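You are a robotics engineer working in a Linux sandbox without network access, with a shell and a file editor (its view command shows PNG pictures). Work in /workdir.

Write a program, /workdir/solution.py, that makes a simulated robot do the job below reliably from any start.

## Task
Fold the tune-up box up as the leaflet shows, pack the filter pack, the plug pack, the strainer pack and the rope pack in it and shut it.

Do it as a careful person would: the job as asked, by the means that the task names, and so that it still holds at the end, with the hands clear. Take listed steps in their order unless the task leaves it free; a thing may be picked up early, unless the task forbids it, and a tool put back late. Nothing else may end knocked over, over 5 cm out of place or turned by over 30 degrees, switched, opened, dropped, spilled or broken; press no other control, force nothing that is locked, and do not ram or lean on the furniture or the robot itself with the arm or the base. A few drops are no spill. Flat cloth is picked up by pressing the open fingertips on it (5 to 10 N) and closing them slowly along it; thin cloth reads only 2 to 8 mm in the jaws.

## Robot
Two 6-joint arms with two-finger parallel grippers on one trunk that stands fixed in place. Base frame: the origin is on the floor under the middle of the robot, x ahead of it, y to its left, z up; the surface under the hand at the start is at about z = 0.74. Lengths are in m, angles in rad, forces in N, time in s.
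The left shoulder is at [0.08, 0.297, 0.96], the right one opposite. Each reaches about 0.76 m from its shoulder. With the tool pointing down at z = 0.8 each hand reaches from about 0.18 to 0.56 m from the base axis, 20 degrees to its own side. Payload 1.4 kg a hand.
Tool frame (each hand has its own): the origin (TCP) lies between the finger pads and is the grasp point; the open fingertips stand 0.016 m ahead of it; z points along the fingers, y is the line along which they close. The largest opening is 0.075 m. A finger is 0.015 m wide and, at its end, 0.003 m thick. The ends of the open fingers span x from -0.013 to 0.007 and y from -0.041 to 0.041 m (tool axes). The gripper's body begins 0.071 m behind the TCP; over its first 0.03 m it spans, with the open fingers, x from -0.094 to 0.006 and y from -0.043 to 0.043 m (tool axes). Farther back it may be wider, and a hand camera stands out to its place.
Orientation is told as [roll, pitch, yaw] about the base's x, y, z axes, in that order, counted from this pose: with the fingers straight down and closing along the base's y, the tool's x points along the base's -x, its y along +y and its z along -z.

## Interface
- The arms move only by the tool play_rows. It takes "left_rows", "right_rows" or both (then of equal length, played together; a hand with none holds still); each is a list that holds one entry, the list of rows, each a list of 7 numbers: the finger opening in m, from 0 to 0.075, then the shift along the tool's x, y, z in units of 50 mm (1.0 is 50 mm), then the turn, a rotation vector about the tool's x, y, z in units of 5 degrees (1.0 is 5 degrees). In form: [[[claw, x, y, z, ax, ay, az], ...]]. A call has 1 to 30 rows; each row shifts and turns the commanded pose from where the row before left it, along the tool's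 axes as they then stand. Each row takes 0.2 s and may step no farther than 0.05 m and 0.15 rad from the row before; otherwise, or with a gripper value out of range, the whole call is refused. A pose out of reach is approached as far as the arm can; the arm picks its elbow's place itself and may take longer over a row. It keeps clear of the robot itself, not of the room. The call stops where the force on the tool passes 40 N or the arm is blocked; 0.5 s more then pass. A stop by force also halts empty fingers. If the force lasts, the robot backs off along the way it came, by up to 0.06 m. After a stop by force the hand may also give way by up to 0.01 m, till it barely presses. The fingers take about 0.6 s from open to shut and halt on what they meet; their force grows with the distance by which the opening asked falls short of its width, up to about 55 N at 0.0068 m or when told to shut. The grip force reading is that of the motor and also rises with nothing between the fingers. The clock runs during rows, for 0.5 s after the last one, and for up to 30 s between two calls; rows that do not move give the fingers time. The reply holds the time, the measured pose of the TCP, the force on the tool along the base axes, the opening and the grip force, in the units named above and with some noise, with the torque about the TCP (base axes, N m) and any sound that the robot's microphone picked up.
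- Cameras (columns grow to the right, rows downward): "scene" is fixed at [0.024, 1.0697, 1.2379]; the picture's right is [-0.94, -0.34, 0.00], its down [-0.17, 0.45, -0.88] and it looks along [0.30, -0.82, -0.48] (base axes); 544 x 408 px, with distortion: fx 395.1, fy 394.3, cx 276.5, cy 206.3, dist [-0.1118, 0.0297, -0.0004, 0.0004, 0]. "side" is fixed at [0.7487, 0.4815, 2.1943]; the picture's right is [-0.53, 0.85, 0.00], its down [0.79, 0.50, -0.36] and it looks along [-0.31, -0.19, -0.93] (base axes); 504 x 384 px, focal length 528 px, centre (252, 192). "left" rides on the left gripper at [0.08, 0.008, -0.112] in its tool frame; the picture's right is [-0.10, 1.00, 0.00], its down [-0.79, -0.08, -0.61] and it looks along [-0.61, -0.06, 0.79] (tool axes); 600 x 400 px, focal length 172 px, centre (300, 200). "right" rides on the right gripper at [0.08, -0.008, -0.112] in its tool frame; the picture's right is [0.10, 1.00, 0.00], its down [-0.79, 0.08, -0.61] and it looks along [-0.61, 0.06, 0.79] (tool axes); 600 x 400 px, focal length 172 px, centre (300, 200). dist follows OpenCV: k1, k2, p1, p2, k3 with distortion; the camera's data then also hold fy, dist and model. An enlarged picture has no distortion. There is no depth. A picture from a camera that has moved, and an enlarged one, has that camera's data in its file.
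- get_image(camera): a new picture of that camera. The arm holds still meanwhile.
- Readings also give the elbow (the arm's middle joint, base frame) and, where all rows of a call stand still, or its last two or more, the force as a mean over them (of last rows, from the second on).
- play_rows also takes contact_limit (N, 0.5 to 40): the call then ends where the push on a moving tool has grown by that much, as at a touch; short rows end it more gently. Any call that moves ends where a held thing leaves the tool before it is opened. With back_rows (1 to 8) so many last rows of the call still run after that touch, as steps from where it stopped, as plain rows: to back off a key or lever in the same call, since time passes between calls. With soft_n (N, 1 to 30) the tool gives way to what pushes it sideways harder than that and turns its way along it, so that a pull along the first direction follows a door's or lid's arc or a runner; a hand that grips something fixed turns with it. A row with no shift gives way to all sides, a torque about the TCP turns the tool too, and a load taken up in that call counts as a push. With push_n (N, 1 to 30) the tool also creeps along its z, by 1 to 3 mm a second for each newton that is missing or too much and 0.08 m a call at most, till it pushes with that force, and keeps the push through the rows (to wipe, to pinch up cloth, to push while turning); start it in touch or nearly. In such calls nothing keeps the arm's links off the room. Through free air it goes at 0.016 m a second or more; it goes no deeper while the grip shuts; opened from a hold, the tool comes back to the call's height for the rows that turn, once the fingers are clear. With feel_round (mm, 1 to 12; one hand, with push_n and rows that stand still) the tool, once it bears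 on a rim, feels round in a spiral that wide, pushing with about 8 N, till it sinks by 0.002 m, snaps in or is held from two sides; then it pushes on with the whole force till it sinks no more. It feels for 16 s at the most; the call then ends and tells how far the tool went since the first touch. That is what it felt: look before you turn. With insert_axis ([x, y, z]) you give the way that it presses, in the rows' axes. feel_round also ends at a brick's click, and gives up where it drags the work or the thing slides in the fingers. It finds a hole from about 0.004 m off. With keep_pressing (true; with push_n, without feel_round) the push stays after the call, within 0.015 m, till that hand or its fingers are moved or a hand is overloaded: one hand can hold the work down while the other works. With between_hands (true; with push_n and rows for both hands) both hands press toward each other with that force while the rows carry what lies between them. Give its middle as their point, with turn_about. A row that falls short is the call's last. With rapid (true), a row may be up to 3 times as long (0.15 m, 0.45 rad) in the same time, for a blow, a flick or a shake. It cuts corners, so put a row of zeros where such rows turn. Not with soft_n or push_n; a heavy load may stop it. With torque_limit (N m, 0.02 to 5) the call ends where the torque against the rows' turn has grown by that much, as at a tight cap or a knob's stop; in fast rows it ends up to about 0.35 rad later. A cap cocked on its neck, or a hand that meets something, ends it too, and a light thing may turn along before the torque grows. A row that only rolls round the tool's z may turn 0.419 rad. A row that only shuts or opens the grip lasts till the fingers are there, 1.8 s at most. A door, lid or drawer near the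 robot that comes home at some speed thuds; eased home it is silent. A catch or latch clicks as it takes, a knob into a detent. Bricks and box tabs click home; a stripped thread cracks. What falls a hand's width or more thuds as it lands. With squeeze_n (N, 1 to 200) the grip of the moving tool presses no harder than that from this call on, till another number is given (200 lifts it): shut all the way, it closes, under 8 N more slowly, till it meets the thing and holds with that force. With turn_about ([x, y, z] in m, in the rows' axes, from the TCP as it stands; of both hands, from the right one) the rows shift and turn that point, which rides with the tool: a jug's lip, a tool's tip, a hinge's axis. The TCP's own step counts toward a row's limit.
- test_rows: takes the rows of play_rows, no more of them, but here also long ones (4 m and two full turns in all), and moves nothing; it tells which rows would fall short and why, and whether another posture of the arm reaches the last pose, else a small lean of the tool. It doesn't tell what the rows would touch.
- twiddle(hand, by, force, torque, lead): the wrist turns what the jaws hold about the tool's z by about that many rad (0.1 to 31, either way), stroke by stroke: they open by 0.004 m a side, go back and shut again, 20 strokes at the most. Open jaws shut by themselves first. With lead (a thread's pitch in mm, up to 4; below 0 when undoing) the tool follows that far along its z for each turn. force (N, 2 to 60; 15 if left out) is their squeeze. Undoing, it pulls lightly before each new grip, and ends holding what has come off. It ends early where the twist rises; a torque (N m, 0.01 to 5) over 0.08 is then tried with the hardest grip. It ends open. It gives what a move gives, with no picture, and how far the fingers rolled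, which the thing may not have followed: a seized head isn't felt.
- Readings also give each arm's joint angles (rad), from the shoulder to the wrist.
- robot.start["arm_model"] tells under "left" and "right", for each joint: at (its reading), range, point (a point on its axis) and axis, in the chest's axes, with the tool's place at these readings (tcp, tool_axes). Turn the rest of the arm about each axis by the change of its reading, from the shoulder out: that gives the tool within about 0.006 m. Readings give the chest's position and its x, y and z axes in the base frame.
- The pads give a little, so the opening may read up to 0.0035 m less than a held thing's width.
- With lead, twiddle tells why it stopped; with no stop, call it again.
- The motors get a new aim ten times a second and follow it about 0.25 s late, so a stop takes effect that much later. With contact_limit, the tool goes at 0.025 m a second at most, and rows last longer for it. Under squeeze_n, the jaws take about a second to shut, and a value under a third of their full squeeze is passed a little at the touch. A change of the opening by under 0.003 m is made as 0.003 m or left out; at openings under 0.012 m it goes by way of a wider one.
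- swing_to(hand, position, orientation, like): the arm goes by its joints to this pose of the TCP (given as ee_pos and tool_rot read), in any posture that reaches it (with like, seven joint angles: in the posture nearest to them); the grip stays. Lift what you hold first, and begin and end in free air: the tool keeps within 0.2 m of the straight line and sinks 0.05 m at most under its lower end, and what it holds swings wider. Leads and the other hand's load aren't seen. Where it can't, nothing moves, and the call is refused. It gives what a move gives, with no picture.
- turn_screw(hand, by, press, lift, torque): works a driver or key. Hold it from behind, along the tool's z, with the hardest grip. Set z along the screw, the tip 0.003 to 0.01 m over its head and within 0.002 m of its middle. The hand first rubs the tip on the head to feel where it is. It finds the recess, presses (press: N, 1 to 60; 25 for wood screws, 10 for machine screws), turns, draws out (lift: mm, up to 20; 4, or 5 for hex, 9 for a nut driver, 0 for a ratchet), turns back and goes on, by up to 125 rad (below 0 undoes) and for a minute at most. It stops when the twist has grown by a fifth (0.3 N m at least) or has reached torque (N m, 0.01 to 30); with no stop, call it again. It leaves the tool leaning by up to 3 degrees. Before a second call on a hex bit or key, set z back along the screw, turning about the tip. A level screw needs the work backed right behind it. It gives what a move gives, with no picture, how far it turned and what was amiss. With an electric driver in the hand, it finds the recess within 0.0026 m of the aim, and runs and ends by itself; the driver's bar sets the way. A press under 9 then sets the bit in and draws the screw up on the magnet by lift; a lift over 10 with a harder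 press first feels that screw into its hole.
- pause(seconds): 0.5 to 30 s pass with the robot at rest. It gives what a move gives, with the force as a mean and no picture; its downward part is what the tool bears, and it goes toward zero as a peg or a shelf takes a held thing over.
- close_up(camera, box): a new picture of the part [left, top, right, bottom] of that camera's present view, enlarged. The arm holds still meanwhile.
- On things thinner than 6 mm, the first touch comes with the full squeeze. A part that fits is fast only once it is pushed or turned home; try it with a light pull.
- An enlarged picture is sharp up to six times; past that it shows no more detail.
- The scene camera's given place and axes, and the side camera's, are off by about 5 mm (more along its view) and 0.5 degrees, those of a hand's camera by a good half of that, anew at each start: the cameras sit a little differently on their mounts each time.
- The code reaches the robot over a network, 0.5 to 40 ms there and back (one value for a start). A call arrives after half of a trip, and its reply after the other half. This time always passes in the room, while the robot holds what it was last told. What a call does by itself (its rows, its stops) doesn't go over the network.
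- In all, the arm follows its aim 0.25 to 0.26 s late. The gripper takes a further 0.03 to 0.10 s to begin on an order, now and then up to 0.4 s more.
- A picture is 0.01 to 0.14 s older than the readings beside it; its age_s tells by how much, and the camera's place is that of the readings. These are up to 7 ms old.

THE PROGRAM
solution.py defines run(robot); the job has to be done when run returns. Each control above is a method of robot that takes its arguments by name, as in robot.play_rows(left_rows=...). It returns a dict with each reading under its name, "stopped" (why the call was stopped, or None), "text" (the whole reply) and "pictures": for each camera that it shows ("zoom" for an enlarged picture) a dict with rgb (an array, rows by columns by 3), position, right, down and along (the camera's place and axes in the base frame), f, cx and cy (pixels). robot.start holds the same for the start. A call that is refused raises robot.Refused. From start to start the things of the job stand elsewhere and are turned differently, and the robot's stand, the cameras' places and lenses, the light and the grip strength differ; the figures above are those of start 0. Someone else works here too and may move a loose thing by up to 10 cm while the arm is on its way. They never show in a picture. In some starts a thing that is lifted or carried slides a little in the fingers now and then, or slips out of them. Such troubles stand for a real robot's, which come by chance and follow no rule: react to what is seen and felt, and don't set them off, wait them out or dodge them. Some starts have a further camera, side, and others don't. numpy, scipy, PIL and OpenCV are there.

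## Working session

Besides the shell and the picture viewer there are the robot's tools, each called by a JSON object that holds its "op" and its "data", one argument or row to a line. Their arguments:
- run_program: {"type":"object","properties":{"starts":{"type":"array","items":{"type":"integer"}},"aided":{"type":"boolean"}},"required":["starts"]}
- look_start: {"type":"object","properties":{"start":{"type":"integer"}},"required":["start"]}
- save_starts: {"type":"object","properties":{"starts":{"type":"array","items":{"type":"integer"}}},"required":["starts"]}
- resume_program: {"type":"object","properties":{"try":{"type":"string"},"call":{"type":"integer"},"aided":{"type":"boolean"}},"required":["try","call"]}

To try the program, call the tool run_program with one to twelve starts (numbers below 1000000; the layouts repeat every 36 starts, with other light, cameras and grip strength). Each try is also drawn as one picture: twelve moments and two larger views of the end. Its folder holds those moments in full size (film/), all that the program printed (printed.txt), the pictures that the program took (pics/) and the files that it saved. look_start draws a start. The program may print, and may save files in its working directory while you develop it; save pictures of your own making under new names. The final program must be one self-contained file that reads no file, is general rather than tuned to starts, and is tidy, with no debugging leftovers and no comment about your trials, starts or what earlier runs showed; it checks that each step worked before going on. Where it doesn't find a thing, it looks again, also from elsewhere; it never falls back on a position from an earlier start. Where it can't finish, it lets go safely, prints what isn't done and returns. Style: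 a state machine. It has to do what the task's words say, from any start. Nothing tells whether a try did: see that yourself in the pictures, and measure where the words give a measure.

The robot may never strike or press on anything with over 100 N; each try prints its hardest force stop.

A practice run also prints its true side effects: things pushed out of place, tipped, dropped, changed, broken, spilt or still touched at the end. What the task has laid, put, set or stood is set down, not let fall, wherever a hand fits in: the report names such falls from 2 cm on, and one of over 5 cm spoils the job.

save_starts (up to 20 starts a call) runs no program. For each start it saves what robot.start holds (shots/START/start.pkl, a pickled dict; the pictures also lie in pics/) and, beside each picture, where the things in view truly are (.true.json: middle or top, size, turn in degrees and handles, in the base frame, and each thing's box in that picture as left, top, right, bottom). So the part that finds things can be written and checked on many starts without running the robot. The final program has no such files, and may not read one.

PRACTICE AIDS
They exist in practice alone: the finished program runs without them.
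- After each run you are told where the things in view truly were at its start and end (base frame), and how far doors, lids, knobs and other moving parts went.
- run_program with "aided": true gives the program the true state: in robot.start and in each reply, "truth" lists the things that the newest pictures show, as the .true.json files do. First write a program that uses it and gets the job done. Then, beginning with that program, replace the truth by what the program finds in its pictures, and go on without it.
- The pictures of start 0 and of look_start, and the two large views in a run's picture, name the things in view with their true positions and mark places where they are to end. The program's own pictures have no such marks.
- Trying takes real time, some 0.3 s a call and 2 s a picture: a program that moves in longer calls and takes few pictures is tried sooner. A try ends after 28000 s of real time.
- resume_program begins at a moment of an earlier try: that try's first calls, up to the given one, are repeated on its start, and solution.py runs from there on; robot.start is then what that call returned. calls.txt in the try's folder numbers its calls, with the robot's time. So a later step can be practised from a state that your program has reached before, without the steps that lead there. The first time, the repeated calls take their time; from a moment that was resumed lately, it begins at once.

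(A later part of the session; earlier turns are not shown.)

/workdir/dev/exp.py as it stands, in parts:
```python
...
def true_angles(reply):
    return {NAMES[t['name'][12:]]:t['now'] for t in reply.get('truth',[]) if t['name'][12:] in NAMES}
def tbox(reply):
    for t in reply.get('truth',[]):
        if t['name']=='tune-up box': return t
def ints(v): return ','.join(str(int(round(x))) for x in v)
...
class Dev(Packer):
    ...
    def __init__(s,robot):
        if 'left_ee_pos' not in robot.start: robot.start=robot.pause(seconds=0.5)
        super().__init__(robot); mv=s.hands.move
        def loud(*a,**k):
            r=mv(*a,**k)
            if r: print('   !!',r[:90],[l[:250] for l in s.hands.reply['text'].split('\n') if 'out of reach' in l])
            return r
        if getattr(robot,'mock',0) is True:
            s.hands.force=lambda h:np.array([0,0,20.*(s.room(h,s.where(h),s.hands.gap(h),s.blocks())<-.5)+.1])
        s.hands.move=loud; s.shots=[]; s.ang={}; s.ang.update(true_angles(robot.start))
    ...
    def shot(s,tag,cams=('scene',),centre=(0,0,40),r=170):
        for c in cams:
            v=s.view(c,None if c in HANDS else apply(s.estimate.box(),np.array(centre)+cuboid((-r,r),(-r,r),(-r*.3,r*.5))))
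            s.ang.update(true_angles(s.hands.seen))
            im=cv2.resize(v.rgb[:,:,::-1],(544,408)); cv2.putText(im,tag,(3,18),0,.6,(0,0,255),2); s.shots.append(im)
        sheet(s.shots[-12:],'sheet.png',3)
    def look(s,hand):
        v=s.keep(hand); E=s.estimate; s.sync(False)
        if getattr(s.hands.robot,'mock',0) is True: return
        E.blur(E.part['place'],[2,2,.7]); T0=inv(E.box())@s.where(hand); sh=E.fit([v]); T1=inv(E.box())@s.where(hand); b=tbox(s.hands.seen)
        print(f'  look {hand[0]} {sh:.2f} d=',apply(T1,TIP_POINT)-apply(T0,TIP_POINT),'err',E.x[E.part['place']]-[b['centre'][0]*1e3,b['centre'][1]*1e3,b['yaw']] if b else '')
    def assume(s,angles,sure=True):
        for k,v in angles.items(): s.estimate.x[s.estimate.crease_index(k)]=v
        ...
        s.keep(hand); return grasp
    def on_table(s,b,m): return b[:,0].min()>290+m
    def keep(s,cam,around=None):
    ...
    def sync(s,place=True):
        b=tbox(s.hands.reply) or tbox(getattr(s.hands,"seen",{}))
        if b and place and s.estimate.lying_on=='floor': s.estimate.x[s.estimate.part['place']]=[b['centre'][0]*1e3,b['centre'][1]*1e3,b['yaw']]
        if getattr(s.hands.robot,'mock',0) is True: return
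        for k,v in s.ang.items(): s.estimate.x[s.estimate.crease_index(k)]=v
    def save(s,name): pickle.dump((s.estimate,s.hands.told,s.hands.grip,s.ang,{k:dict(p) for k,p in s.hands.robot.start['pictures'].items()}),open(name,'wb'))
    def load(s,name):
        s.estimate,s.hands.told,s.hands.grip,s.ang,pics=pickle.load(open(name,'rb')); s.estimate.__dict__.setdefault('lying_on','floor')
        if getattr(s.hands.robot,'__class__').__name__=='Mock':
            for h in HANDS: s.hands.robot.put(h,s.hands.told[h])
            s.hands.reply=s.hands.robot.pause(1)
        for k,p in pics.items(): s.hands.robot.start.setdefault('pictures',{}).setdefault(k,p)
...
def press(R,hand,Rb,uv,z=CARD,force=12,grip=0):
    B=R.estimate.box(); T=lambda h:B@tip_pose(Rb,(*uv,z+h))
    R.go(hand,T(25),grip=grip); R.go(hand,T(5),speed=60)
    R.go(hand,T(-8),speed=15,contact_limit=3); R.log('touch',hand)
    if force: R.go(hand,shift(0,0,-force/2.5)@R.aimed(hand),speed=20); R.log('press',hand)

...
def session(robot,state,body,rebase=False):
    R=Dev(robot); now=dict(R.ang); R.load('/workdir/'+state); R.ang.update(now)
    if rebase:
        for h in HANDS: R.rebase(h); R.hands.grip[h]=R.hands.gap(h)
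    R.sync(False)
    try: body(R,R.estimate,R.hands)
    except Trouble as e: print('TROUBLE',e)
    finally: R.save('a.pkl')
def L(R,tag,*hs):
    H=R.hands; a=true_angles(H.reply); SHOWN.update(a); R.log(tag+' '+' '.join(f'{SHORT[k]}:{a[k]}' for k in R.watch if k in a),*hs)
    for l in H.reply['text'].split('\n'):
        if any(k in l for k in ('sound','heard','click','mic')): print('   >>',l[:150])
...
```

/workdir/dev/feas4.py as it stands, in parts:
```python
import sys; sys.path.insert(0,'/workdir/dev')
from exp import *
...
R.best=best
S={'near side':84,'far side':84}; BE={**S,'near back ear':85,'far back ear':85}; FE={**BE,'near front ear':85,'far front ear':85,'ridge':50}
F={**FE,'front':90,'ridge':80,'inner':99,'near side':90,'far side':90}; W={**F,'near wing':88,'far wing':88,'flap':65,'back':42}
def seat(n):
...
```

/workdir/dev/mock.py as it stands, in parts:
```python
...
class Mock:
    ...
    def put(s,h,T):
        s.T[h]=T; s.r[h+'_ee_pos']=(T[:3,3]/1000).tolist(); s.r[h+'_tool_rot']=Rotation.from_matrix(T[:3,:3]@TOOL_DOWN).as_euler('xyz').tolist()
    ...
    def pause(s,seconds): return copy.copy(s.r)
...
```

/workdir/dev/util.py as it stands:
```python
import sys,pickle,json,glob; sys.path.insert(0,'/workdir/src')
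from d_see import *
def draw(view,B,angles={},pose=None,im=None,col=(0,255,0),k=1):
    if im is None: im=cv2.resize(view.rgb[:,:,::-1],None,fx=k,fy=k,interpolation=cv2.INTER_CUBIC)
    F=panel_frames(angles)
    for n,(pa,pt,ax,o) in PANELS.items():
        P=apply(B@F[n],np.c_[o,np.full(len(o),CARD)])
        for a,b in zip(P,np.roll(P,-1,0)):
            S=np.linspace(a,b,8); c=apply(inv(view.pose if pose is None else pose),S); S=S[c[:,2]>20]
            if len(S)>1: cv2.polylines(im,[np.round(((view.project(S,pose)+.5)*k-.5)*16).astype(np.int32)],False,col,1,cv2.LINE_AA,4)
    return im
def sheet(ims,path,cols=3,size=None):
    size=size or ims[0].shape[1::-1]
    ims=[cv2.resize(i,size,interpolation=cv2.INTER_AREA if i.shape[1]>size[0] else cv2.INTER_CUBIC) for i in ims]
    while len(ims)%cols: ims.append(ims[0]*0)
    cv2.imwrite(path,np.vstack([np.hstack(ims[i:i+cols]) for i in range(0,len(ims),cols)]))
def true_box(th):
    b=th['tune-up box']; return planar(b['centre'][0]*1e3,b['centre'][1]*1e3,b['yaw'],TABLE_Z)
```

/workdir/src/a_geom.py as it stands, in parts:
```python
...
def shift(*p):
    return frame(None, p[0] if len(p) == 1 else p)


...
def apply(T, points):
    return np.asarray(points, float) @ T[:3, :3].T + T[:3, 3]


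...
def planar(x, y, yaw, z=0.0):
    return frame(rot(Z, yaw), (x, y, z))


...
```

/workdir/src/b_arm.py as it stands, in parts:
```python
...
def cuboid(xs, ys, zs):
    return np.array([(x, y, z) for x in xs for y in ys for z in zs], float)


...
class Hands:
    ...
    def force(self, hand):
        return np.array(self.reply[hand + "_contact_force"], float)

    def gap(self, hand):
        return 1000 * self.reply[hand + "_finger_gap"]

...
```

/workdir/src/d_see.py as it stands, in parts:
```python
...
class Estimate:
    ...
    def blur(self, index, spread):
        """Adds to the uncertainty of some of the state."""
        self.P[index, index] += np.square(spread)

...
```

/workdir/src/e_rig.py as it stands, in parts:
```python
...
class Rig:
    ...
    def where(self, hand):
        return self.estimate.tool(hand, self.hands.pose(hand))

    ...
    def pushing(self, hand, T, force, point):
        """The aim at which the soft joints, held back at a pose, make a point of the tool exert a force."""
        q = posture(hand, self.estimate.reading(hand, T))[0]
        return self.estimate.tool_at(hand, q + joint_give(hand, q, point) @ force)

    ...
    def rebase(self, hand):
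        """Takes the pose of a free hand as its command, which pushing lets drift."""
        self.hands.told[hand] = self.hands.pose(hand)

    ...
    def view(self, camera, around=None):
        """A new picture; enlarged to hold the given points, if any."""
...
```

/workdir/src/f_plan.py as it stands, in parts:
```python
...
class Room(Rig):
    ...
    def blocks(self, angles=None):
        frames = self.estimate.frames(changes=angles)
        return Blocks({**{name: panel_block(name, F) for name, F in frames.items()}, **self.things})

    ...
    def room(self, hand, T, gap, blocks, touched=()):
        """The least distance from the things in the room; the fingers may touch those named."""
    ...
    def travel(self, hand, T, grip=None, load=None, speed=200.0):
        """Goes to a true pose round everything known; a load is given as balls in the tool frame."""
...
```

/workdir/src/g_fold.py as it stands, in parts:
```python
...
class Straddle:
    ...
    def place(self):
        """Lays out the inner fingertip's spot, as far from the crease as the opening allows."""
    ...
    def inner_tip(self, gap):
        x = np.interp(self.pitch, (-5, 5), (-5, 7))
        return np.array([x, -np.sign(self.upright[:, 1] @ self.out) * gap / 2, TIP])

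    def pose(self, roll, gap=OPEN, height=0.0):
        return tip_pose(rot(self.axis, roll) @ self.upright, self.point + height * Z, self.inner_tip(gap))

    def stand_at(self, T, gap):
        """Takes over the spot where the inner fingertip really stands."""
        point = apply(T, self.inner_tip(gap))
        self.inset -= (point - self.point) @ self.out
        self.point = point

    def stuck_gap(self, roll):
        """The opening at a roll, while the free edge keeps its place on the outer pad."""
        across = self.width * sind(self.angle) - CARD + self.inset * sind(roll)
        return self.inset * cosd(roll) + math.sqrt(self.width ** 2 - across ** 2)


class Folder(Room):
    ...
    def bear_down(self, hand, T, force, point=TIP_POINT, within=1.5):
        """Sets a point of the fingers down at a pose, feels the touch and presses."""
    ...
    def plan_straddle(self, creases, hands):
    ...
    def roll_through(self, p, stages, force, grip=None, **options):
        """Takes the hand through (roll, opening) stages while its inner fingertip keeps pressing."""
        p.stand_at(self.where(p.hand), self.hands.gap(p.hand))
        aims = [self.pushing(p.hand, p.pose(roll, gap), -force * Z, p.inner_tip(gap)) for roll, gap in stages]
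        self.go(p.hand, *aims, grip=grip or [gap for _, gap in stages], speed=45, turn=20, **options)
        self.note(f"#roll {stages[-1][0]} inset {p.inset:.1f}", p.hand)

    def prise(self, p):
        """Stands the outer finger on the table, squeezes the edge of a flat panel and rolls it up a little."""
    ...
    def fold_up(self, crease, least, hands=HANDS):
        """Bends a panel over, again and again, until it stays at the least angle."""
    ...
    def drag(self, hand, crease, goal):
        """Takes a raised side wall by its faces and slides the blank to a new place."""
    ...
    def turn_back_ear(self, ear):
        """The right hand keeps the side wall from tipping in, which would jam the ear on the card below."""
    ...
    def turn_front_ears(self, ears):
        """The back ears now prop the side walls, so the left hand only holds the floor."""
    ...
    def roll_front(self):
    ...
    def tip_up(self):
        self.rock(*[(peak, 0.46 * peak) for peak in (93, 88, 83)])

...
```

```bash
cd /workdir; pkill -f feas4.py; python3 - <<'E'
s=open('dev/exp.py').read()
s=s.replace("""    def save(s,name): pickle.dump((s.estimate,s.hands.told,s.hands.grip,s.ang,{k:dict(p) for k,p in s.hands.robot.start['pictures'].items()}),open(name,'wb'))""",
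"""    def mark(s,name):
        s.hands.pause(.5); s.save(f'm_{name}.pkl'); print(f"MARK {name} {s.hands.reply['time']:.1f}")
    def save(s,name): s.estimate.things=s.things; pickle.dump((s.estimate,s.hands.told,s.hands.grip,s.ang,{k:dict(p) for k,p in s.hands.robot.start['pictures'].items()}),open(name,'wb'))""")
s=s.replace("s.estimate.__dict__.setdefault('lying_on','floor')","s.estimate.__dict__.setdefault('lying_on','floor'); s.things=s.estimate.__dict__.pop('things',{})")
s=s.replace("def on_table(s,b,m): return b[:,0].min()>290+m","def on_table(s,b,m): return b[:,0].min()>288+m")
open('dev/exp.py','w').write(s)
E
cat > solution.py <<'E'
import sys; sys.path.insert(0,'/workdir/dev')
from exp import *
def run(robot): session(robot,'dev/s21a.pkl',go,True)
def go(R,E,H):
    R.watch=('back','lid','flap','near wing','far wing')
    mock=getattr(H.robot,'mock',0) is True
    def fold(c,least,hands=HANDS):
        if mock: R.plan_straddle([c],hands); R.assume({c:least+5})
        else: R.fold_up(c,least,hands)
    R.sync(); HOME=planar(395,25,0,TABLE_Z)
    for n,p in dict(filter=(372,-276,173,753),plug=(489,-223,16,752.5),strainer=(621,-353,8,754),rope=(631,-236,-141,752)).items(): R.put(n,planar(*p))
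    note=R.note; R.note=lambda t,*h:None if t.startswith(('best','hold','fork','gripped','dragged','work','down','shut')) else note(t,*h)
    fold('near side',76); R.drag('left','near side',planar(400,50,0,TABLE_Z)); fold('far side',76); R.mark('sides')
    R.drag('left','near side',planar(400,50,0,TABLE_Z))
    for e in ('near back ear','far back ear'): R.turn_back_ear(e); mock and R.assume({e:85})
    R.turn_front_ears(['near front ear','far front ear']); mock and R.assume({'near front ear':85,'far front ear':85}); R.mark('ears')
    fold('ridge',14,('left',)); R.drag('left','near side',planar(390,45,0,TABLE_Z)); R.mark('ridge')
    R.roll_front(); mock and R.assume({'front':90,'ridge':80,'inner':99}); R.drag('left','near side',planar(395,15,0,TABLE_Z)); R.mark('front')
    R.tip_up(); mock and R.assume({'back':43}); R.mark('up')
E
python3 dev/mock.py | tail -5
```

```text
7s after 
MARK sides 7.0
14s after 
TROUBLE the fingers found nothing to press on
calls 22
```

```bash
cd /workdir; python3 - <<'E'
s=open('dev/exp.py').read()
s=s.replace("s.hands.force=lambda h:np.array([0,0,20.*(s.room(h,s.where(h),s.hands.gap(h),s.blocks())<-.5)+.1])","s.hands.force=lambda h:np.array([0,0,.1]); s.bear_down=lambda h,T,*a,**k:s.go(h,T)")
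open('dev/exp.py','w').write(s)
E
time python3 dev/mock.py | tail -5
```

```text
118s tilt 42.78  | l -101,42,78 F=0,0,0 g=3.0/0N
119s opened  | l -101,42,78 F=0,0,0 g=30.0/0N
120s after 
MARK up 120.0
calls 120
real	0m15.271s
user	0m12.512s
sys	0m0.127s
```

{"op": "resume_program", "data": {
  "try": "015_start21",
  "call": 54,
  "aided": true
}}

```text
start 21: the program ran to its end; ended at 437 s after 195 calls; force stops 0; side effects: none; picture: runs/076_start21/film.png
truly, at the start (base frame, m): tune-up box middle [0.462, 0.039, 0.741], turned -1.0 degrees; filter pack middle [0.372, -0.276, 0.753], turned 173.0 degrees; tune-up box inside top [0.462, 0.041, 0.743], turned -1.0 degrees; plug pack middle [0.489, -0.223, 0.752], turned 16.0 degrees; strainer pack middle [0.621, -0.353, 0.754], turned 8.0 degrees; rope pack middle [0.631, -0.236, 0.752], turned -141.0 degrees; tune-up box left side middle [0.339, 0.042, 0.741], turned to 0.0 degrees (shut 90.0, open 0.0); tune-up box left front ear middle [0.337, -0.071, 0.741], turned to -0.0 degrees (shut 90.0, open 0.0); tune-up box left back ear middle [0.341, 0.154, 0.741], turned to 0.0 degrees (shut 90.0, open 0.0); tune-up box front wall middle [0.46, -0.074, 0.741], turned to -0.0 degrees (shut 90.0, open 0.0); tune-up box back wall middle [0.464, 0.153, 0.741], turned to -0.0 degrees (shut 90.0, open 0.0); tune-up box wall top middle [0.459, -0.104, 0.741], turned to -0.0 degrees (shut 90.0, open 0.0); tune-up box left lid wing middle [0.354, 0.266, 0.741], turned to 0.0 degrees (shut 90.0, open 0.0); tune-up box inner wall middle [0.459, -0.133, 0.741], turned to -0.0 degrees (shut 90.0, open 0.0); tune-up box lid middle [0.466, 0.261, 0.741], turned to 0.0 degrees (shut 90.0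, open 0.0); tune-up box right side middle [0.585, 0.037, 0.741], turned to 0.0 degrees (shut 90.0, open 0.0)
truly, at the end (base frame, m): tune-up box middle [0.424, 0.059, 0.742], turned 1.0 degrees; filter pack middle [0.372, -0.276, 0.753], turned 173.0 degrees; tune-up box inside top [0.424, 0.061, 0.743], turned 1.0 degrees; plug pack middle [0.489, -0.223, 0.752], turned 16.0 degrees; strainer pack middle [0.621, -0.353, 0.754], turned 8.0 degrees; rope pack middle [0.631, -0.236, 0.752], turned -141.0 degrees; tune-up box right back ear middle [0.546, 0.173, 0.742], turned to 0.0 degrees (shut 90.0, open 0.0); tune-up box right side middle [0.547, 0.061, 0.742], turned to 0.3 degrees (shut 90.0, open 0.0); tune-up box back wall middle [0.423, 0.173, 0.742], turned to 0.0 degrees (shut 90.0, open 0.0); tune-up box right lid wing middle [0.534, 0.285, 0.742], turned to 0.0 degrees (shut 90.0, open 0.0); tune-up box right front ear middle [0.548, -0.052, 0.742], turned to 0.0 degrees (shut 90.0, open 0.0); tune-up box lid middle [0.421, 0.281, 0.741], turned to -0.0 degrees (shut 90.0, open 0.0); tune-up box front wall middle [0.425, -0.054, 0.742], turned to 0.0 degrees (shut 90.0, open 0.0); tune-up box left back ear middle [0.322, 0.171, 0.768], turned to -0.6 degrees (shut 90.0, open 0.0); tune-up box left side middle [0.323, 0.058, 0.768], turned to 81.8 degrees (shut 90.0, open 0.0); tune-up box wall top middle [0.425, -0.084, 0.742], turned to -0.0 degrees (shut 90.0, open 0.0)
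truly, parts that move: tune-up box left side turns from 90 (shut) to 0 (open) degrees: 0 at the start, -0.1 to 138.6 on the way, 81.8 at the end; tune-up box left front ear turns from 90 (shut) to 0 (open) degrees: -0 at the start, -5.9 to -0 on the way, -0.6 at the end; tune-up box left back ear turns from 90 (shut) to 0 (open) degrees: 0 at the start, -6 to 1.8 on the way, -0.6 at the end; tune-up box front wall turns from 90 (shut) to 0 (open) degrees: -0 at the start, -0 to -0 on the way, 0 at the end; tune-up box back wall turns from 90 (shut) to 0 (open) degrees: -0 at the start, -0 to 0.1 on the way, 0 at the end; tune-up box wall top turns from 90 (shut) to 0 (open) degrees: -0 at the start, -0 to -0 on the way, -0 at the end; tune-up box left lid wing turns from 90 (shut) to 0 (open) degrees: 0 at the start, 0 to 0.1 on the way, 0.1 at the end; tune-up box inner wall turns from 90 (shut) to 0 (open) degrees: -0 at the start, -0 to -0 on the way, -0 at the end
  look l 0.97 d= [10.8  3.9 -0. ] err [5.8 4.2 0.3]
70s after  box=437,36,-2
  look l 0.95 d= [15.3 -1.  -0.1] err [4.2 1.3 0.2]
91s held  box=431,31,-2 | l -96,53,11 F=2,0,14 g=33.3/0N
96s after  box=430,31,-2
  look l 0.97 d= [ 6.9  5.4 -0.1] err [4.3 1.2 0.1]
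112s held nS=20 box=437,25,-2 | l -100,54,14 F=2,-2,7 g=34.7/0N
116s after  box=437,25,-2
  look l 0.98 d= [-7.5  5.9  0.1] err [4.6 1.3 0.2]
131s held nS=61 box=447,21,-2 | l -103,55,18 F=-2,-1,11 g=46.5/8N
135s after nS=32 box=447,21,-2
  look l 0.98 d= [-9.4  2.9  0.1] err [ 3.4  1.3 -0.2]
150s held nS=77 box=456,18,-2 | l -100,55,15 F=-1,0,12 g=39.5/7N
154s after nS=43 box=456,18,-2
  look l 0.97 d= [-9.   2.7  0.1] err [ 2.9  0.8 -0.4]
173s held nS=127 box=459,14,-2 | l -78,54,6 F=-2,0,12 g=12.9/2N
177s after nS=74 box=461,14,-2
  look l 0.97 d= [-4.3  3.7 -0.1] err [ 1.8  0.9 -0.5]
196s held nS=139 nFE=-6 nBE=-6 box=463,11,-2 | l -68,56,10 F=-3,-2,12 g=13.3/5N
201s after nS=82 nFE=-1 nBE=-1 box=464,11,-2
  look l 0.96 d= [-3.2  2.6  0.1] err [ 1.8  1.2 -0.5]
  look l 0.90 d= [ 2.7  3.9 -1.5] err [-0.2 -1.5 -0.5]
219s after  box=407,49,0
  look l 0.99 d= [ 0.2 -1.9  1.5] err [ 0.3 -0.2 -0.5]
243s held  box=410,49,0 | l 87,59,10 F=-5,-1,21 g=34.7/0N
248s after  box=409,50,0
  look l 0.98 d= [-2.6 -3.4 -0. ] err [ 1.1  1.6 -0.2]
272s held  box=415,50,0 | l 89,58,10 F=-7,-2,24 g=34.3/0N
277s after  box=416,52,0
  look l 0.96 d= [-7.1 -2.4  0.4] err [ 1.4  1.6 -0. ]
299s held  box=419,52,0 | l 85,59,10 F=-8,0,25 g=34.7/0N
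304s after  box=418,53,0
  look l 0.98 d= [-2.2 -1.9  0.1] err [1.8 2.1 0.2]
325s held  box=421,53,0 | l 85,59,10 F=-3,-2,21 g=33.3/0N
331s after  box=419,54,0
  look l 0.97 d= [-0.2 -1.4  0.2] err [1.1 2.3 0.3]
352s held  box=422,55,0 | l 86,58,10 F=-7,-1,23 g=35.0/0N
357s after  box=420,56,0
  look l 0.97 d= [-1.2 -1.7  0.4] err [1.5 1.8 0.4]
378s held  box=423,56,0 | l 87,58,11 F=-5,0,21 g=33.6/0N
384s after  box=421,57,0
  look l 0.97 d= [-0.6 -0.5  0. ] err [1.  1.4 0.3]
405s held  box=424,57,0 | l 84,59,11 F=-2,-1,19 g=35.7/0N
410s after  box=422,58,0
  look l 0.95 d= [-0.6 -2.4 -0. ] err [0.8 2.3 0.6]
432s held  box=424,59,0 | l 85,58,10 F=-8,0,25 g=35.0/0N
437s after  box=424,59,1
TROUBLE the far side does not stay up
```

```bash
cd /workdir; cut -c1-150 runs/055_start21/printed.txt | head -30; grep -l "#level" runs/*/printed.txt; grep -n "fold_up\|prise" runs/04[0-9]*/solution.py runs/05[0-5]*/solution.py | cut -c1-200
```

```text
best fold the ridge: 8.0
  look l 0.99 d= [-0.2  0.1 -0.8] err [ 0.4 -0.9  0. ]
1953s #shut nS=81 nFE=80 nBE=87 fS=78 fFE=88 fBE=81 box=401,49,0 | l -8,-159,-3 F=-1,-6,26 g=69.3/14N
1955s #roll 20 inset 15.4 R=14 I=14 box=401,49,0 | l -9,-155,10 F=-1,-0,26 g=66.8/7N
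1957s #roll 53.0 inset 17.2 R=50 box=401,50,0 | l -12,-141,21 F=0,-0,21 g=59.2/10N
1962s held  box=401,50,0 | l -12,-141,21 F=2,-2,17 g=59.2/9N
1966s #roll 14 inset 18.4 F=-4 R=4 I=20 box=400,65,-1 z744 tilt1 | l -8,-166,13 F=-2,2,15 g=73.1/0N
1967s after F=-1 R=14 box=400,65,-1
  look l 0.97 d= [  3.7 -14.3   0.1] err [-0.1 -2.1  0.3]
runs/036_start21/printed.txt
runs/038_start21/printed.txt
runs/040_start21/printed.txt
runs/048_start21/printed.txt
runs/049_start21/printed.txt
runs/040_start21/solution.py:8:    R.fold_up('far wing',90,['left'])
runs/043_start21/solution.py:7:    R.fold_up('far wing',90)
runs/048_start21/solution.py:8:    R.fold_up('ridge',85,['right']); R.shot('ridge')
runs/049_start21/solution.py:7:    R.fold_up('ridge',85,['right']); R.shot('ridge')
runs/050_start21/solution.py:6:    R.fold_up('ridge',85,['right']); R.shot('ridge')
runs/051_start21/solution.py:7:    R.fold_up('ridge',14); R.shot('ridge')
runs/055_start21/solution.py:6:    R.fold_up('ridge',14); R.shot('ridge')
```

```bash
cd /workdir; cp runs/076_start21/a.pkl dev/a76.pkl; tail -1 runs/076_start21/calls.txt
cat > solution.py <<'E'
import sys; sys.path.insert(0,'/workdir/dev')
from exp import *
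def run(robot): session(robot,'dev/a76.pkl',go,True)
def go(R,E,H):
    R.watch=('far side',); R.verbose=True
    R.drag('left','near side',planar(400,50,0,TABLE_Z))
    p=R.plan_straddle(['far side'],HANDS); h=p.hand; print(h,p.side,p.pitch,p.along)
    R.travel(h,p.pose(0,height=45),grip=OPEN); R.look(h); p.place()
    def snap(tag):
        T=inv(E.box())@R.where(h); g=H.gap(h)
        R.L(f"{tag} in {apply(T,p.inner_tip(g))} out {apply(T,p.inner_tip(-g))}",h)
        v=R.view('scene',apply(R.where(h),cuboid((-30,30),(-45,45),(-20,25)))); im=cv2.resize(v.rgb[:,:,::-1],(544,408)); cv2.putText(im,tag,(3,18),0,.6,(0,0,255),2); R.shots.append(im); sheet(R.shots[-12:],'sheet.png',3)
    def roll_up(p,legs,force):
        snap('shut')
        for roll in (3,7,11,15,20,26,32):
            p.stand_at(R.where(h),H.gap(h)); R.verbose=False
            R.roll_through(p,[(roll,p.stuck_gap(roll)-1.5)],force,grip=34,squeeze_n=9); snap(f'roll {roll}')
    R.roll_up=roll_up
    R.prise(p)
E
python3 dev/mock.py | tail -2
```

```text
249 437.2 s play_rows
10s #shut  | l 117,6,-1 F=0,0,0 g=50.0/0N
calls 10
```

{"op": "resume_program", "data": {
  "try": "076_start21",
  "call": 249,
  "aided": true
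}}

```text
start 21: the program ran to its end; ended at 471 s after 31 calls; force stops 0; side effects: kit box is still touched; picture: runs/077_start21/film.png
truly, at the start (base frame, m): tune-up box middle [0.462, 0.039, 0.741], turned -1.0 degrees; filter pack middle [0.372, -0.276, 0.753], turned 173.0 degrees; tune-up box inside top [0.462, 0.041, 0.743], turned -1.0 degrees; plug pack middle [0.489, -0.223, 0.752], turned 16.0 degrees; strainer pack middle [0.621, -0.353, 0.754], turned 8.0 degrees; rope pack middle [0.631, -0.236, 0.752], turned -141.0 degrees; tune-up box left side middle [0.339, 0.042, 0.741], turned to 0.0 degrees (shut 90.0, open 0.0); tune-up box left front ear middle [0.337, -0.071, 0.741], turned to -0.0 degrees (shut 90.0, open 0.0); tune-up box left back ear middle [0.341, 0.154, 0.741], turned to 0.0 degrees (shut 90.0, open 0.0); tune-up box front wall middle [0.46, -0.074, 0.741], turned to -0.0 degrees (shut 90.0, open 0.0); tune-up box back wall middle [0.464, 0.153, 0.741], turned to -0.0 degrees (shut 90.0, open 0.0); tune-up box wall top middle [0.459, -0.104, 0.741], turned to -0.0 degrees (shut 90.0, open 0.0); tune-up box left lid wing middle [0.354, 0.266, 0.741], turned to 0.0 degrees (shut 90.0, open 0.0); tune-up box inner wall middle [0.459, -0.133, 0.741], turned to -0.0 degrees (shut 90.0, open 0.0); tune-up box lid middle [0.466, 0.261, 0.741], turned to 0.0 degrees (shut 90.0, open 0.0); tune-up box right side middle [0.585, 0.037, 0.741], turned to 0.0 degrees (shut 90.0, open 0.0)
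truly, at the end (base frame, m): tune-up box middle [0.402, 0.052, 0.741], turned 0.0 degrees; filter pack middle [0.372, -0.276, 0.753], turned 173.0 degrees; tune-up box inside top [0.402, 0.054, 0.743], turned 0.0 degrees; plug pack middle [0.489, -0.223, 0.752], turned 16.0 degrees; strainer pack middle [0.621, -0.353, 0.754], turned 8.0 degrees; rope pack middle [0.631, -0.236, 0.752], turned -141.0 degrees; tune-up box right side middle [0.525, 0.052, 0.745], turned to 6.7 degrees (shut 90.0, open 0.0); tune-up box right back ear middle [0.525, 0.165, 0.745], turned to 0.0 degrees (shut 90.0, open 0.0); tune-up box right front ear middle [0.525, -0.06, 0.745], turned to 0.1 degrees (shut 90.0, open 0.0); tune-up box back wall middle [0.402, 0.165, 0.742], turned to 0.0 degrees (shut 90.0, open 0.0); tune-up box front wall middle [0.402, -0.061, 0.742], turned to 0.0 degrees (shut 90.0, open 0.0); tune-up box wall top middle [0.402, -0.091, 0.742], turned to 0.0 degrees (shut 90.0, open 0.0); tune-up box left side middle [0.302, 0.052, 0.768], turned to 82.2 degrees (shut 90.0, open 0.0); tune-up box inner wall middle [0.403, -0.12, 0.742], turned to 0.0 degrees (shut 90.0, open 0.0); tune-up box left back ear middle [0.301, 0.164, 0.768], turned to -0.6 degrees (shut 90.0, open 0.0); tune-up box right lid wing middle [0.514, 0.277, 0.742], turned to 0.0 degrees (shut 90.0, open 0.0)
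truly, parts that move: tune-up box left side turns from 90 (shut) to 0 (open) degrees: 0 at the start, -0.1 to 138.6 on the way, 82.2 at the end; tune-up box left front ear turns from 90 (shut) to 0 (open) degrees: -0 at the start, -5.9 to -0 on the way, -0.6 at the end; tune-up box left back ear turns from 90 (shut) to 0 (open) degrees: 0 at the start, -6 to 1.8 on the way, -0.6 at the end; tune-up box front wall turns from 90 (shut) to 0 (open) degrees: -0 at the start, -0 to -0 on the way, 0 at the end; tune-up box back wall turns from 90 (shut) to 0 (open) degrees: -0 at the start, -0.1 to 0.1 on the way, 0 at the end; tune-up box wall top turns from 90 (shut) to 0 (open) degrees: -0 at the start, -0 to -0 on the way, 0 at the end; tune-up box left lid wing turns from 90 (shut) to 0 (open) degrees: 0 at the start, 0 to 0.1 on the way, 0.1 at the end; tune-up box inner wall turns from 90 (shut) to 0 (open) degrees: -0 at the start, -0 to -0 on the way, 0 at the end
best take hold of the blank: 15.0
  look l 0.99 d= [-0.9  2.9 -1. ] err [-0.4 -1.1 -0.4]
444s gripped nS=90 box=420,59,0 | l -101,-39,26 F=0,0,0 g=2.4/27N
446s dragged  box=400,52,0 | l -123,-46,27 F=0,1,0 g=2.4/27N
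449s after nS=82 box=399,52,0
best fold the far side: 19.5
left -1 -20 0
  look l 0.99 d= [ 1.7 -3.8  0.2] err [ 0.6  1.2 -0.1]
455s #touched 3  box=399,52,0 | l 116,6,2 F=-2,0,10 g=74.2/0N
457s #pressed  box=399,52,0 | l 111,9,-2 F=1,-2,23 g=74.5/0N
457s #level -3.0 lever 37  box=399,52,0 | l 111,9,-2 F=1,-2,23 g=74.5/0N
458s #level -2.2 lever -37  box=399,52,0 | l 109,8,-3 F=7,-1,24 g=74.2/0N
464s #shut  box=400,52,0 | l 108,8,-3 F=3,-2,25 g=69.6/13N
464s shut in [73.5  1.7  1.2] out [142.9   2.6  -3. ] fS:0.4  box=400,52,0 | l 108,8,-3 F=3,-2,25 g=69.6/13N
465s roll 3 in [75.1  1.   1.9] out [144.6   1.8   4.7] fS:7.1  box=400,52,0 | l 110,7,1 F=1,0,23 g=69.6/11N
466s roll 7 in [73.7  1.2  1.7] out [142.6   2.1   8.7] fS:11.9  box=400,52,0 | l 108,7,3 F=2,-1,22 g=69.3/10N
466s roll 11 in [72.7  1.3  1.5] out [140.6   2.1  13. ] fS:17.2  box=400,52,0 | l 107,7,5 F=2,1,24 g=68.9/7N
468s roll 15 in [71.9  1.8  1.1] out [137.4   2.6  17.4] fS:22.5  box=400,52,0 | l 105,8,7 F=1,0,26 g=67.5/11N
469s roll 20 in [74.6  3.8  1.6] out [122.8   3.8  17.4] fS:6.7  box=401,52,0 | l 99,9,8 F=-3,0,24 g=50.8/0N
470s roll 26 in [76.9  4.4  2.7] out [107.7   4.3  15.4] fS:6.7  box=402,52,0 | l 93,10,7 F=-4,0,24 g=33.3/0N
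471s roll 32 in [75.2  4.7  2.1] out [104.6   4.6  17.6] fS:6.7  box=402,52,0 | l 91,10,8 F=-5,-2,22 g=33.3/0N
```

```bash
cd /workdir; grep -n "" runs/077_start21/calls.txt | sed -n 256,262p | tr '\n' ' '
cat > dev/prise_test.py <<'E'
from exp import *
def trial(R,crease,sq,down,turn,rolls,short,pitch=None,hands=HANDS):
    E,H=R.estimate,R.hands; R.watch=(crease,)
    note=R.note; R.note=lambda *a:None
    p=R.plan_straddle([crease],hands); h=p.hand
    if pitch is not None: p.pitch=pitch; p.place()
    R.travel(h,p.pose(0,height=45),grip=OPEN); R.look(h); p.place()
    roll=-3.; outer=p.inner_tip(-OPEN); R.bear_down(h,p.pose(roll),down,outer)
    for _ in range(6):
        if 1000*np.dot(H.reply[h+'_wrist_torque'],p.axis)<28*H.force(h)[2]: break
        roll+=.8; R.press(h,p.pose(roll)[:3,:3],outer*(1,.5,1),down)
    R.go(h,grip=58,settle=3,squeeze_n=sq); out=f'{crease} {h[0]} pitch {p.pitch} roll0 {roll:.1f} shut {H.gap(h):.1f}/{H.reply[h+"_grip_force"]:.0f}'
    if H.gap(h)>61 or crease in('flap','far wing') and H.gap(h)>60:
        for leg in rolls:
            p.stand_at(R.where(h),H.gap(h)); g0=H.gap(h); r0=leg[0]
            aims=[R.pushing(h,p.pose(r,p.stuck_gap(r)-1.5),-down*Z,p.inner_tip(p.stuck_gap(r)-1.5)) for r in leg]
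            R.go(h,*aims,grip=p.stuck_gap(leg[-1])-short,speed=45,turn=turn,squeeze_n=sq)
            out+=f' | r{leg[-1]} a={true_angles(H.reply).get(crease,-1):.0f} g={H.gap(h):.1f}/{H.reply[h+"_grip_force"]:.0f} F={H.force(h)[2]:.0f} in={p.inset:.0f}'
        R.roll_through(p,[(rolls[-1][-1]-3,OPEN)],6,squeeze_n=200,settle=1)
    R.go(h,shift(0,0,25)@R.where(h),p.pose(0,height=70),grip=OPEN,speed=100,settle=1,squeeze_n=200); R.rebase(h); R.note=note
    b=tbox(H.reply); print(out,'rest',true_angles(H.reply).get(crease),b and ints(np.array(b['centre'][:2])*1e3)); R.ang.update(true_angles(H.reply)); R.sync(False); E.blur(E.part['place'],[4,4,1.5])
E
cat > solution.py <<'E'
import sys; sys.path.insert(0,'/workdir/dev')
from prise_test import *
def run(robot): session(robot,'dev/a76.pkl',go,True)
def go(R,E,H):
    R.sync()
    for c in ('far side','far wing','flap','ridge'): trial(R,c,18,26,12,((4,8,12),(16,20),(24,28),(34,40)),6,hands=('left',))
E
python3 dev/mock.py | tail -2; grep -n "" runs/077_start21/calls.txt | sed -n 250,262p | tr '\n' ' '
```

```text
256:256 448.3 s play_rows 257:257 449.4 s play_rows 258:258 451.6 s play_rows 259:259 451.6 s get_image 260:260 453.2 s play_rows 261:261 454.1 s play_rows 262:262 455.2 s play_rows ridge l pitch -20 roll0 1.8 shut 58.0/0 rest None None
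calls 22
250:250 440.6 s play_rows 251:251 440.6 s get_image 252:252 442.2 s play_rows 253:253 444.3 s play_rows 254:254 446.2 s play_rows 255:255 447.1 s play_rows 256:256 448.3 s play_rows 257:257 449.4 s play_rows 258:258 451.6 s play_rows 259:259 451.6 s get_image 260:260 453.2 s play_rows 261:261 454.1 s play_rows 262:262 455.2 s play_rows 
```

{"op": "resume_program", "data": {
  "try": "077_start21",
  "call": 257,
  "aided": true
}}

```text
start 21: the program ran to its end; ended at 548 s after 52 calls; force stops 1, the hardest at 42 N; side effects: kit box front is still touched; picture: runs/078_start21/film.png
truly, at the start (base frame, m): tune-up box middle [0.462, 0.039, 0.741], turned -1.0 degrees; filter pack middle [0.372, -0.276, 0.753], turned 173.0 degrees; tune-up box inside top [0.462, 0.041, 0.743], turned -1.0 degrees; plug pack middle [0.489, -0.223, 0.752], turned 16.0 degrees; strainer pack middle [0.621, -0.353, 0.754], turned 8.0 degrees; rope pack middle [0.631, -0.236, 0.752], turned -141.0 degrees; tune-up box left side middle [0.339, 0.042, 0.741], turned to 0.0 degrees (shut 90.0, open 0.0); tune-up box left front ear middle [0.337, -0.071, 0.741], turned to -0.0 degrees (shut 90.0, open 0.0); tune-up box left back ear middle [0.341, 0.154, 0.741], turned to 0.0 degrees (shut 90.0, open 0.0); tune-up box front wall middle [0.46, -0.074, 0.741], turned to -0.0 degrees (shut 90.0, open 0.0); tune-up box back wall middle [0.464, 0.153, 0.741], turned to -0.0 degrees (shut 90.0, open 0.0); tune-up box wall top middle [0.459, -0.104, 0.741], turned to -0.0 degrees (shut 90.0, open 0.0); tune-up box left lid wing middle [0.354, 0.266, 0.741], turned to 0.0 degrees (shut 90.0, open 0.0); tune-up box inner wall middle [0.459, -0.133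, 0.741], turned to -0.0 degrees (shut 90.0, open 0.0); tune-up box lid middle [0.466, 0.261, 0.741], turned to 0.0 degrees (shut 90.0, open 0.0); tune-up box right side middle [0.585, 0.037, 0.741], turned to 0.0 degrees (shut 90.0, open 0.0)
truly, at the end (base frame, m): tune-up box middle [0.398, 0.057, 0.742], turned 0.0 degrees; filter pack middle [0.372, -0.276, 0.753], turned 173.0 degrees; tune-up box inside top [0.398, 0.058, 0.743], turned 0.0 degrees; plug pack middle [0.489, -0.223, 0.752], turned 16.0 degrees; strainer pack middle [0.621, -0.353, 0.754], turned 8.0 degrees; rope pack middle [0.631, -0.236, 0.752], turned -141.0 degrees; tune-up box wall top middle [0.4, -0.086, 0.742], turned to 0.5 degrees (shut 90.0, open 0.0); tune-up box inner wall middle [0.4, -0.116, 0.742], turned to -0.1 degrees (shut 90.0, open 0.0); tune-up box front wall middle [0.399, -0.057, 0.741], turned to -0.0 degrees (shut 90.0, open 0.0); tune-up box left front ear middle [0.299, -0.057, 0.768], turned to -0.6 degrees (shut 90.0, open 0.0); tune-up box right front ear middle [0.522, -0.055, 0.743], turned to 0.1 degrees (shut 90.0, open 0.0); tune-up box left side middle [0.298, 0.056, 0.768], turned to 82.2 degrees (shut 90.0, open 0.0); tune-up box right side middle [0.521, 0.058, 0.743], turned to 2.3 degrees (shut 90.0, open 0.0); tune-up box back wall middle [0.397, 0.17, 0.742], turned to -0.0 degrees (shut 90.0, open 0.0); tune-up box left back ear middle [0.297, 0.168, 0.768], turned to -0.5 degrees (shut 90.0, open 0.0); tune-up box right back ear middle [0.52, 0.17, 0.743], turned to 0.0 degrees (shut 90.0, open 0.0)
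truly, parts that move: tune-up box left side turns from 90 (shut) to 0 (open) degrees: 0 at the start, 0 to 90.2 on the way, 82.2 at the end; tune-up box left front ear turns from 90 (shut) to 0 (open) degrees: -0 at the start, -0.6 to -0 on the way, -0.6 at the end; tune-up box left back ear turns from 90 (shut) to 0 (open) degrees: 0 at the start, -0.6 to 0 on the way, -0.5 at the end; tune-up box front wall turns from 90 (shut) to 0 (open) degrees: -0 at the start, -0.1 to -0 on the way, -0 at the end; tune-up box back wall turns from 90 (shut) to 0 (open) degrees: -0 at the start, -0.1 to -0 on the way, -0 at the end; tune-up box wall top turns from 90 (shut) to 0 (open) degrees: -0 at the start, -0 to 0.5 on the way, 0.5 at the end; tune-up box left lid wing turns from 90 (shut) to 0 (open) degrees: 0 at the start, 0 to 0.2 on the way, 0.2 at the end; tune-up box inner wall turns from 90 (shut) to 0 (open) degrees: -0 at the start, -0.1 to -0 on the way, -0.1 at the end
  look l 0.95 d= [-0.4 -1.4 -0.6] err [ 0.3  1.6 -0.1]
far side l pitch -20 roll0 -2.2 shut 70.7/15 | r12 a=2 g=72.4/0 F=27 in=26 | r20 a=2 g=72.1/0 F=27 in=28 | r28 a=2 g=71.7/0 F=28 in=30 | r40 a=2 g=67.2/0 F=22 in=32 rest 2.2 398,53
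  look l 0.99 d= [ 1.4 -2.   0.5] err [ 0.1  2.2 -0.1]
far wing l pitch 0 roll0 -2.2 shut 68.9/15 | r12 a=1 g=68.9/0 F=29 in=32 | r20 a=1 g=68.6/0 F=28 in=32 | r28 a=1 g=68.3/0 F=26 in=35 | r40 a=1 g=61.2/0 F=23 in=37 rest 0.7 398,54
  look l 0.98 d= [ 2.7 -1.5  1.1] err [-0.5  2.3  0.3]
flap l pitch 0 roll0 -2.2 shut 67.9/15 | r12 a=22 g=66.1/14 F=25 in=23 | r20 a=33 g=62.6/9 F=25 in=24 | r28 a=16 g=57.4/0 F=24 in=23 | r40 a=16 g=52.2/0 F=22 in=20 rest 15.7 397,57
  look l 0.89 d= [-1.2  0.4 -1.4] err [ 0.8 -0.9  0.6]
   !! stopped in row 4 (left hand): the force on the tool passed its limit at 42 N (the readings []
TROUBLE the arm was stopped: stopped in row 4 (left hand): the force on the tool passed its limit at 42 N (the readings are from after the stop); the commanded pose is now the measured one
```

```bash
cd /workdir; python3 - <<'E'
s=open('dev/prise_test.py').read()
s=s.replace("        for leg in rolls:\n            p.stand_at(R.where(h),H.gap(h));","        inset=H.gap(h)-p.width+.5\n        for leg in rolls:\n            p.stand_at(R.where(h),H.gap(h)); p.inset=inset;")
s=s.replace("in={p.inset:.0f}","x={p.stuck_gap(leg[-1]):.1f}")
open('dev/prise_test.py','w').write(s)
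E
sed -i "s/trial(R,c,18,26,12,((4,8,12),(16,20),(24,28),(34,40)),6,/trial(R,c,18,23,12,((4,8,12),(16,20),(24,28),(34,40)),7,/" solution.py
```

```text
(no output)
```

{"op": "resume_program", "data": {
  "try": "077_start21",
  "call": 257,
  "aided": true
}}

```text
start 21: the program ran to its end; ended at 552 s after 55 calls; force stops 0; side effects: none; picture: runs/079_start21/film.png
truly, at the start (base frame, m): tune-up box middle [0.462, 0.039, 0.741], turned -1.0 degrees; filter pack middle [0.372, -0.276, 0.753], turned 173.0 degrees; tune-up box inside top [0.462, 0.041, 0.743], turned -1.0 degrees; plug pack middle [0.489, -0.223, 0.752], turned 16.0 degrees; strainer pack middle [0.621, -0.353, 0.754], turned 8.0 degrees; rope pack middle [0.631, -0.236, 0.752], turned -141.0 degrees; tune-up box left side middle [0.339, 0.042, 0.741], turned to 0.0 degrees (shut 90.0, open 0.0); tune-up box left front ear middle [0.337, -0.071, 0.741], turned to -0.0 degrees (shut 90.0, open 0.0); tune-up box left back ear middle [0.341, 0.154, 0.741], turned to 0.0 degrees (shut 90.0, open 0.0); tune-up box front wall middle [0.46, -0.074, 0.741], turned to -0.0 degrees (shut 90.0, open 0.0); tune-up box back wall middle [0.464, 0.153, 0.741], turned to -0.0 degrees (shut 90.0, open 0.0); tune-up box wall top middle [0.459, -0.104, 0.741], turned to -0.0 degrees (shut 90.0, open 0.0); tune-up box left lid wing middle [0.354, 0.266, 0.741], turned to 0.0 degrees (shut 90.0, open 0.0); tune-up box inner wall middle [0.459, -0.133, 0.741], turned to -0.0 degrees (shut 90.0, open 0.0); tune-up box lid middle [0.466, 0.261, 0.741], turned to 0.0 degrees (shut 90.0, open 0.0); tune-up box right side middle [0.585, 0.037, 0.741], turned to 0.0 degrees (shut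 90.0, open 0.0)
truly, at the end (base frame, m): tune-up box middle [0.397, 0.053, 0.742], turned 0.0 degrees; filter pack middle [0.372, -0.276, 0.753], turned 173.0 degrees; tune-up box inside top [0.397, 0.054, 0.743], turned 0.0 degrees; plug pack middle [0.489, -0.223, 0.752], turned 16.0 degrees; strainer pack middle [0.621, -0.353, 0.754], turned 8.0 degrees; rope pack middle [0.631, -0.236, 0.752], turned -141.0 degrees; tune-up box inner wall middle [0.397, -0.119, 0.747], turned to -1.3 degrees (shut 90.0, open 0.0); tune-up box wall top middle [0.397, -0.091, 0.742], turned to 11.2 degrees (shut 90.0, open 0.0); tune-up box front wall middle [0.397, -0.061, 0.742], turned to -0.0 degrees (shut 90.0, open 0.0); tune-up box left front ear middle [0.297, -0.06, 0.768], turned to -0.6 degrees (shut 90.0, open 0.0); tune-up box right front ear middle [0.519, -0.06, 0.751], turned to 0.1 degrees (shut 90.0, open 0.0); tune-up box left side middle [0.297, 0.052, 0.768], turned to 82.2 degrees (shut 90.0, open 0.0); tune-up box right side middle [0.518, 0.053, 0.751], turned to 20.0 degrees (shut 90.0, open 0.0); tune-up box left back ear middle [0.296, 0.165, 0.768], turned to -0.5 degrees (shut 90.0, open 0.0); tune-up box back wall middle [0.396, 0.166, 0.742], turned to 0.0 degrees (shut 90.0, open 0.0); tune-up box right back ear middle [0.518, 0.166, 0.751], turned to 0.0 degrees (shut 90.0, open 0.0)
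truly, parts that move: tune-up box left side turns from 90 (shut) to 0 (open) degrees: 0 at the start, 0 to 82.4 on the way, 82.2 at the end; tune-up box left front ear turns from 90 (shut) to 0 (open) degrees: -0 at the start, -0.6 to -0 on the way, -0.6 at the end; tune-up box left back ear turns from 90 (shut) to 0 (open) degrees: 0 at the start, -0.6 to 0 on the way, -0.5 at the end; tune-up box front wall turns from 90 (shut) to 0 (open) degrees: -0 at the start, -0.1 to -0 on the way, -0 at the end; tune-up box back wall turns from 90 (shut) to 0 (open) degrees: -0 at the start, -0 to -0 on the way, 0 at the end; tune-up box wall top turns from 90 (shut) to 0 (open) degrees: -0 at the start, -0 to 34.8 on the way, 11.2 at the end; tune-up box left lid wing turns from 90 (shut) to 0 (open) degrees: 0 at the start, 0 to 0.2 on the way, 0.2 at the end; tune-up box inner wall turns from 90 (shut) to 0 (open) degrees: -0 at the start, -1.3 to 14.9 on the way, -1.3 at the end
  look l 0.92 d= [-0.4 -1.3 -0.6] err [ 0.3  1.5 -0.1]
far side l pitch -20 roll0 -2.2 shut 68.9/15 | r12 a=20 g=66.5/12 F=24 x=69.0 | r20 a=29 g=62.6/8 F=24 x=68.3 | r28 a=38 g=60.5/4 F=24 x=67.3 | r40 a=20 g=56.3/0 F=19 x=65.0 rest 20.0 398,53
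  look l 0.99 d= [ 2.5 -1.9  0.5] err [-0.7  2.  -0.1]
far wing l pitch 0 roll0 -2.2 shut 69.6/15 | r12 a=0 g=61.6/0 F=26 x=69.5 | r20 a=0 g=61.2/0 F=26 x=68.2 | r28 a=0 g=59.5/0 F=24 x=66.2 | r40 a=0 g=55.3/0 F=24 x=62.1 rest 0.1 397,53
  look l 0.98 d= [ 2.1 -1.5  1. ] err [0.2 3.1 0.3]
flap l pitch 0 roll0 -2.2 shut 64.4/15 | r12 a=20 g=63.0/14 F=25 x=64.5 | r20 a=32 g=58.4/8 F=23 x=63.6 | r28 a=10 g=53.9/0 F=20 x=62.1 | r40 a=10 g=53.6/0 F=22 x=59.2 rest 10.4 397,55
  look l 0.86 d= [-1.4  2.  -1.4] err [ 0.7 -0.4  0.6]
ridge l pitch -20 roll0 -2.2 shut 67.5/15 | r12 a=9 g=65.5/11 F=26 x=67.8 | r20 a=14 g=63.0/9 F=28 x=67.4 | r28 a=23 g=60.9/6 F=27 x=66.8 | r40 a=35 g=58.1/2 F=25 x=65.6 rest 11.2 397,53
```

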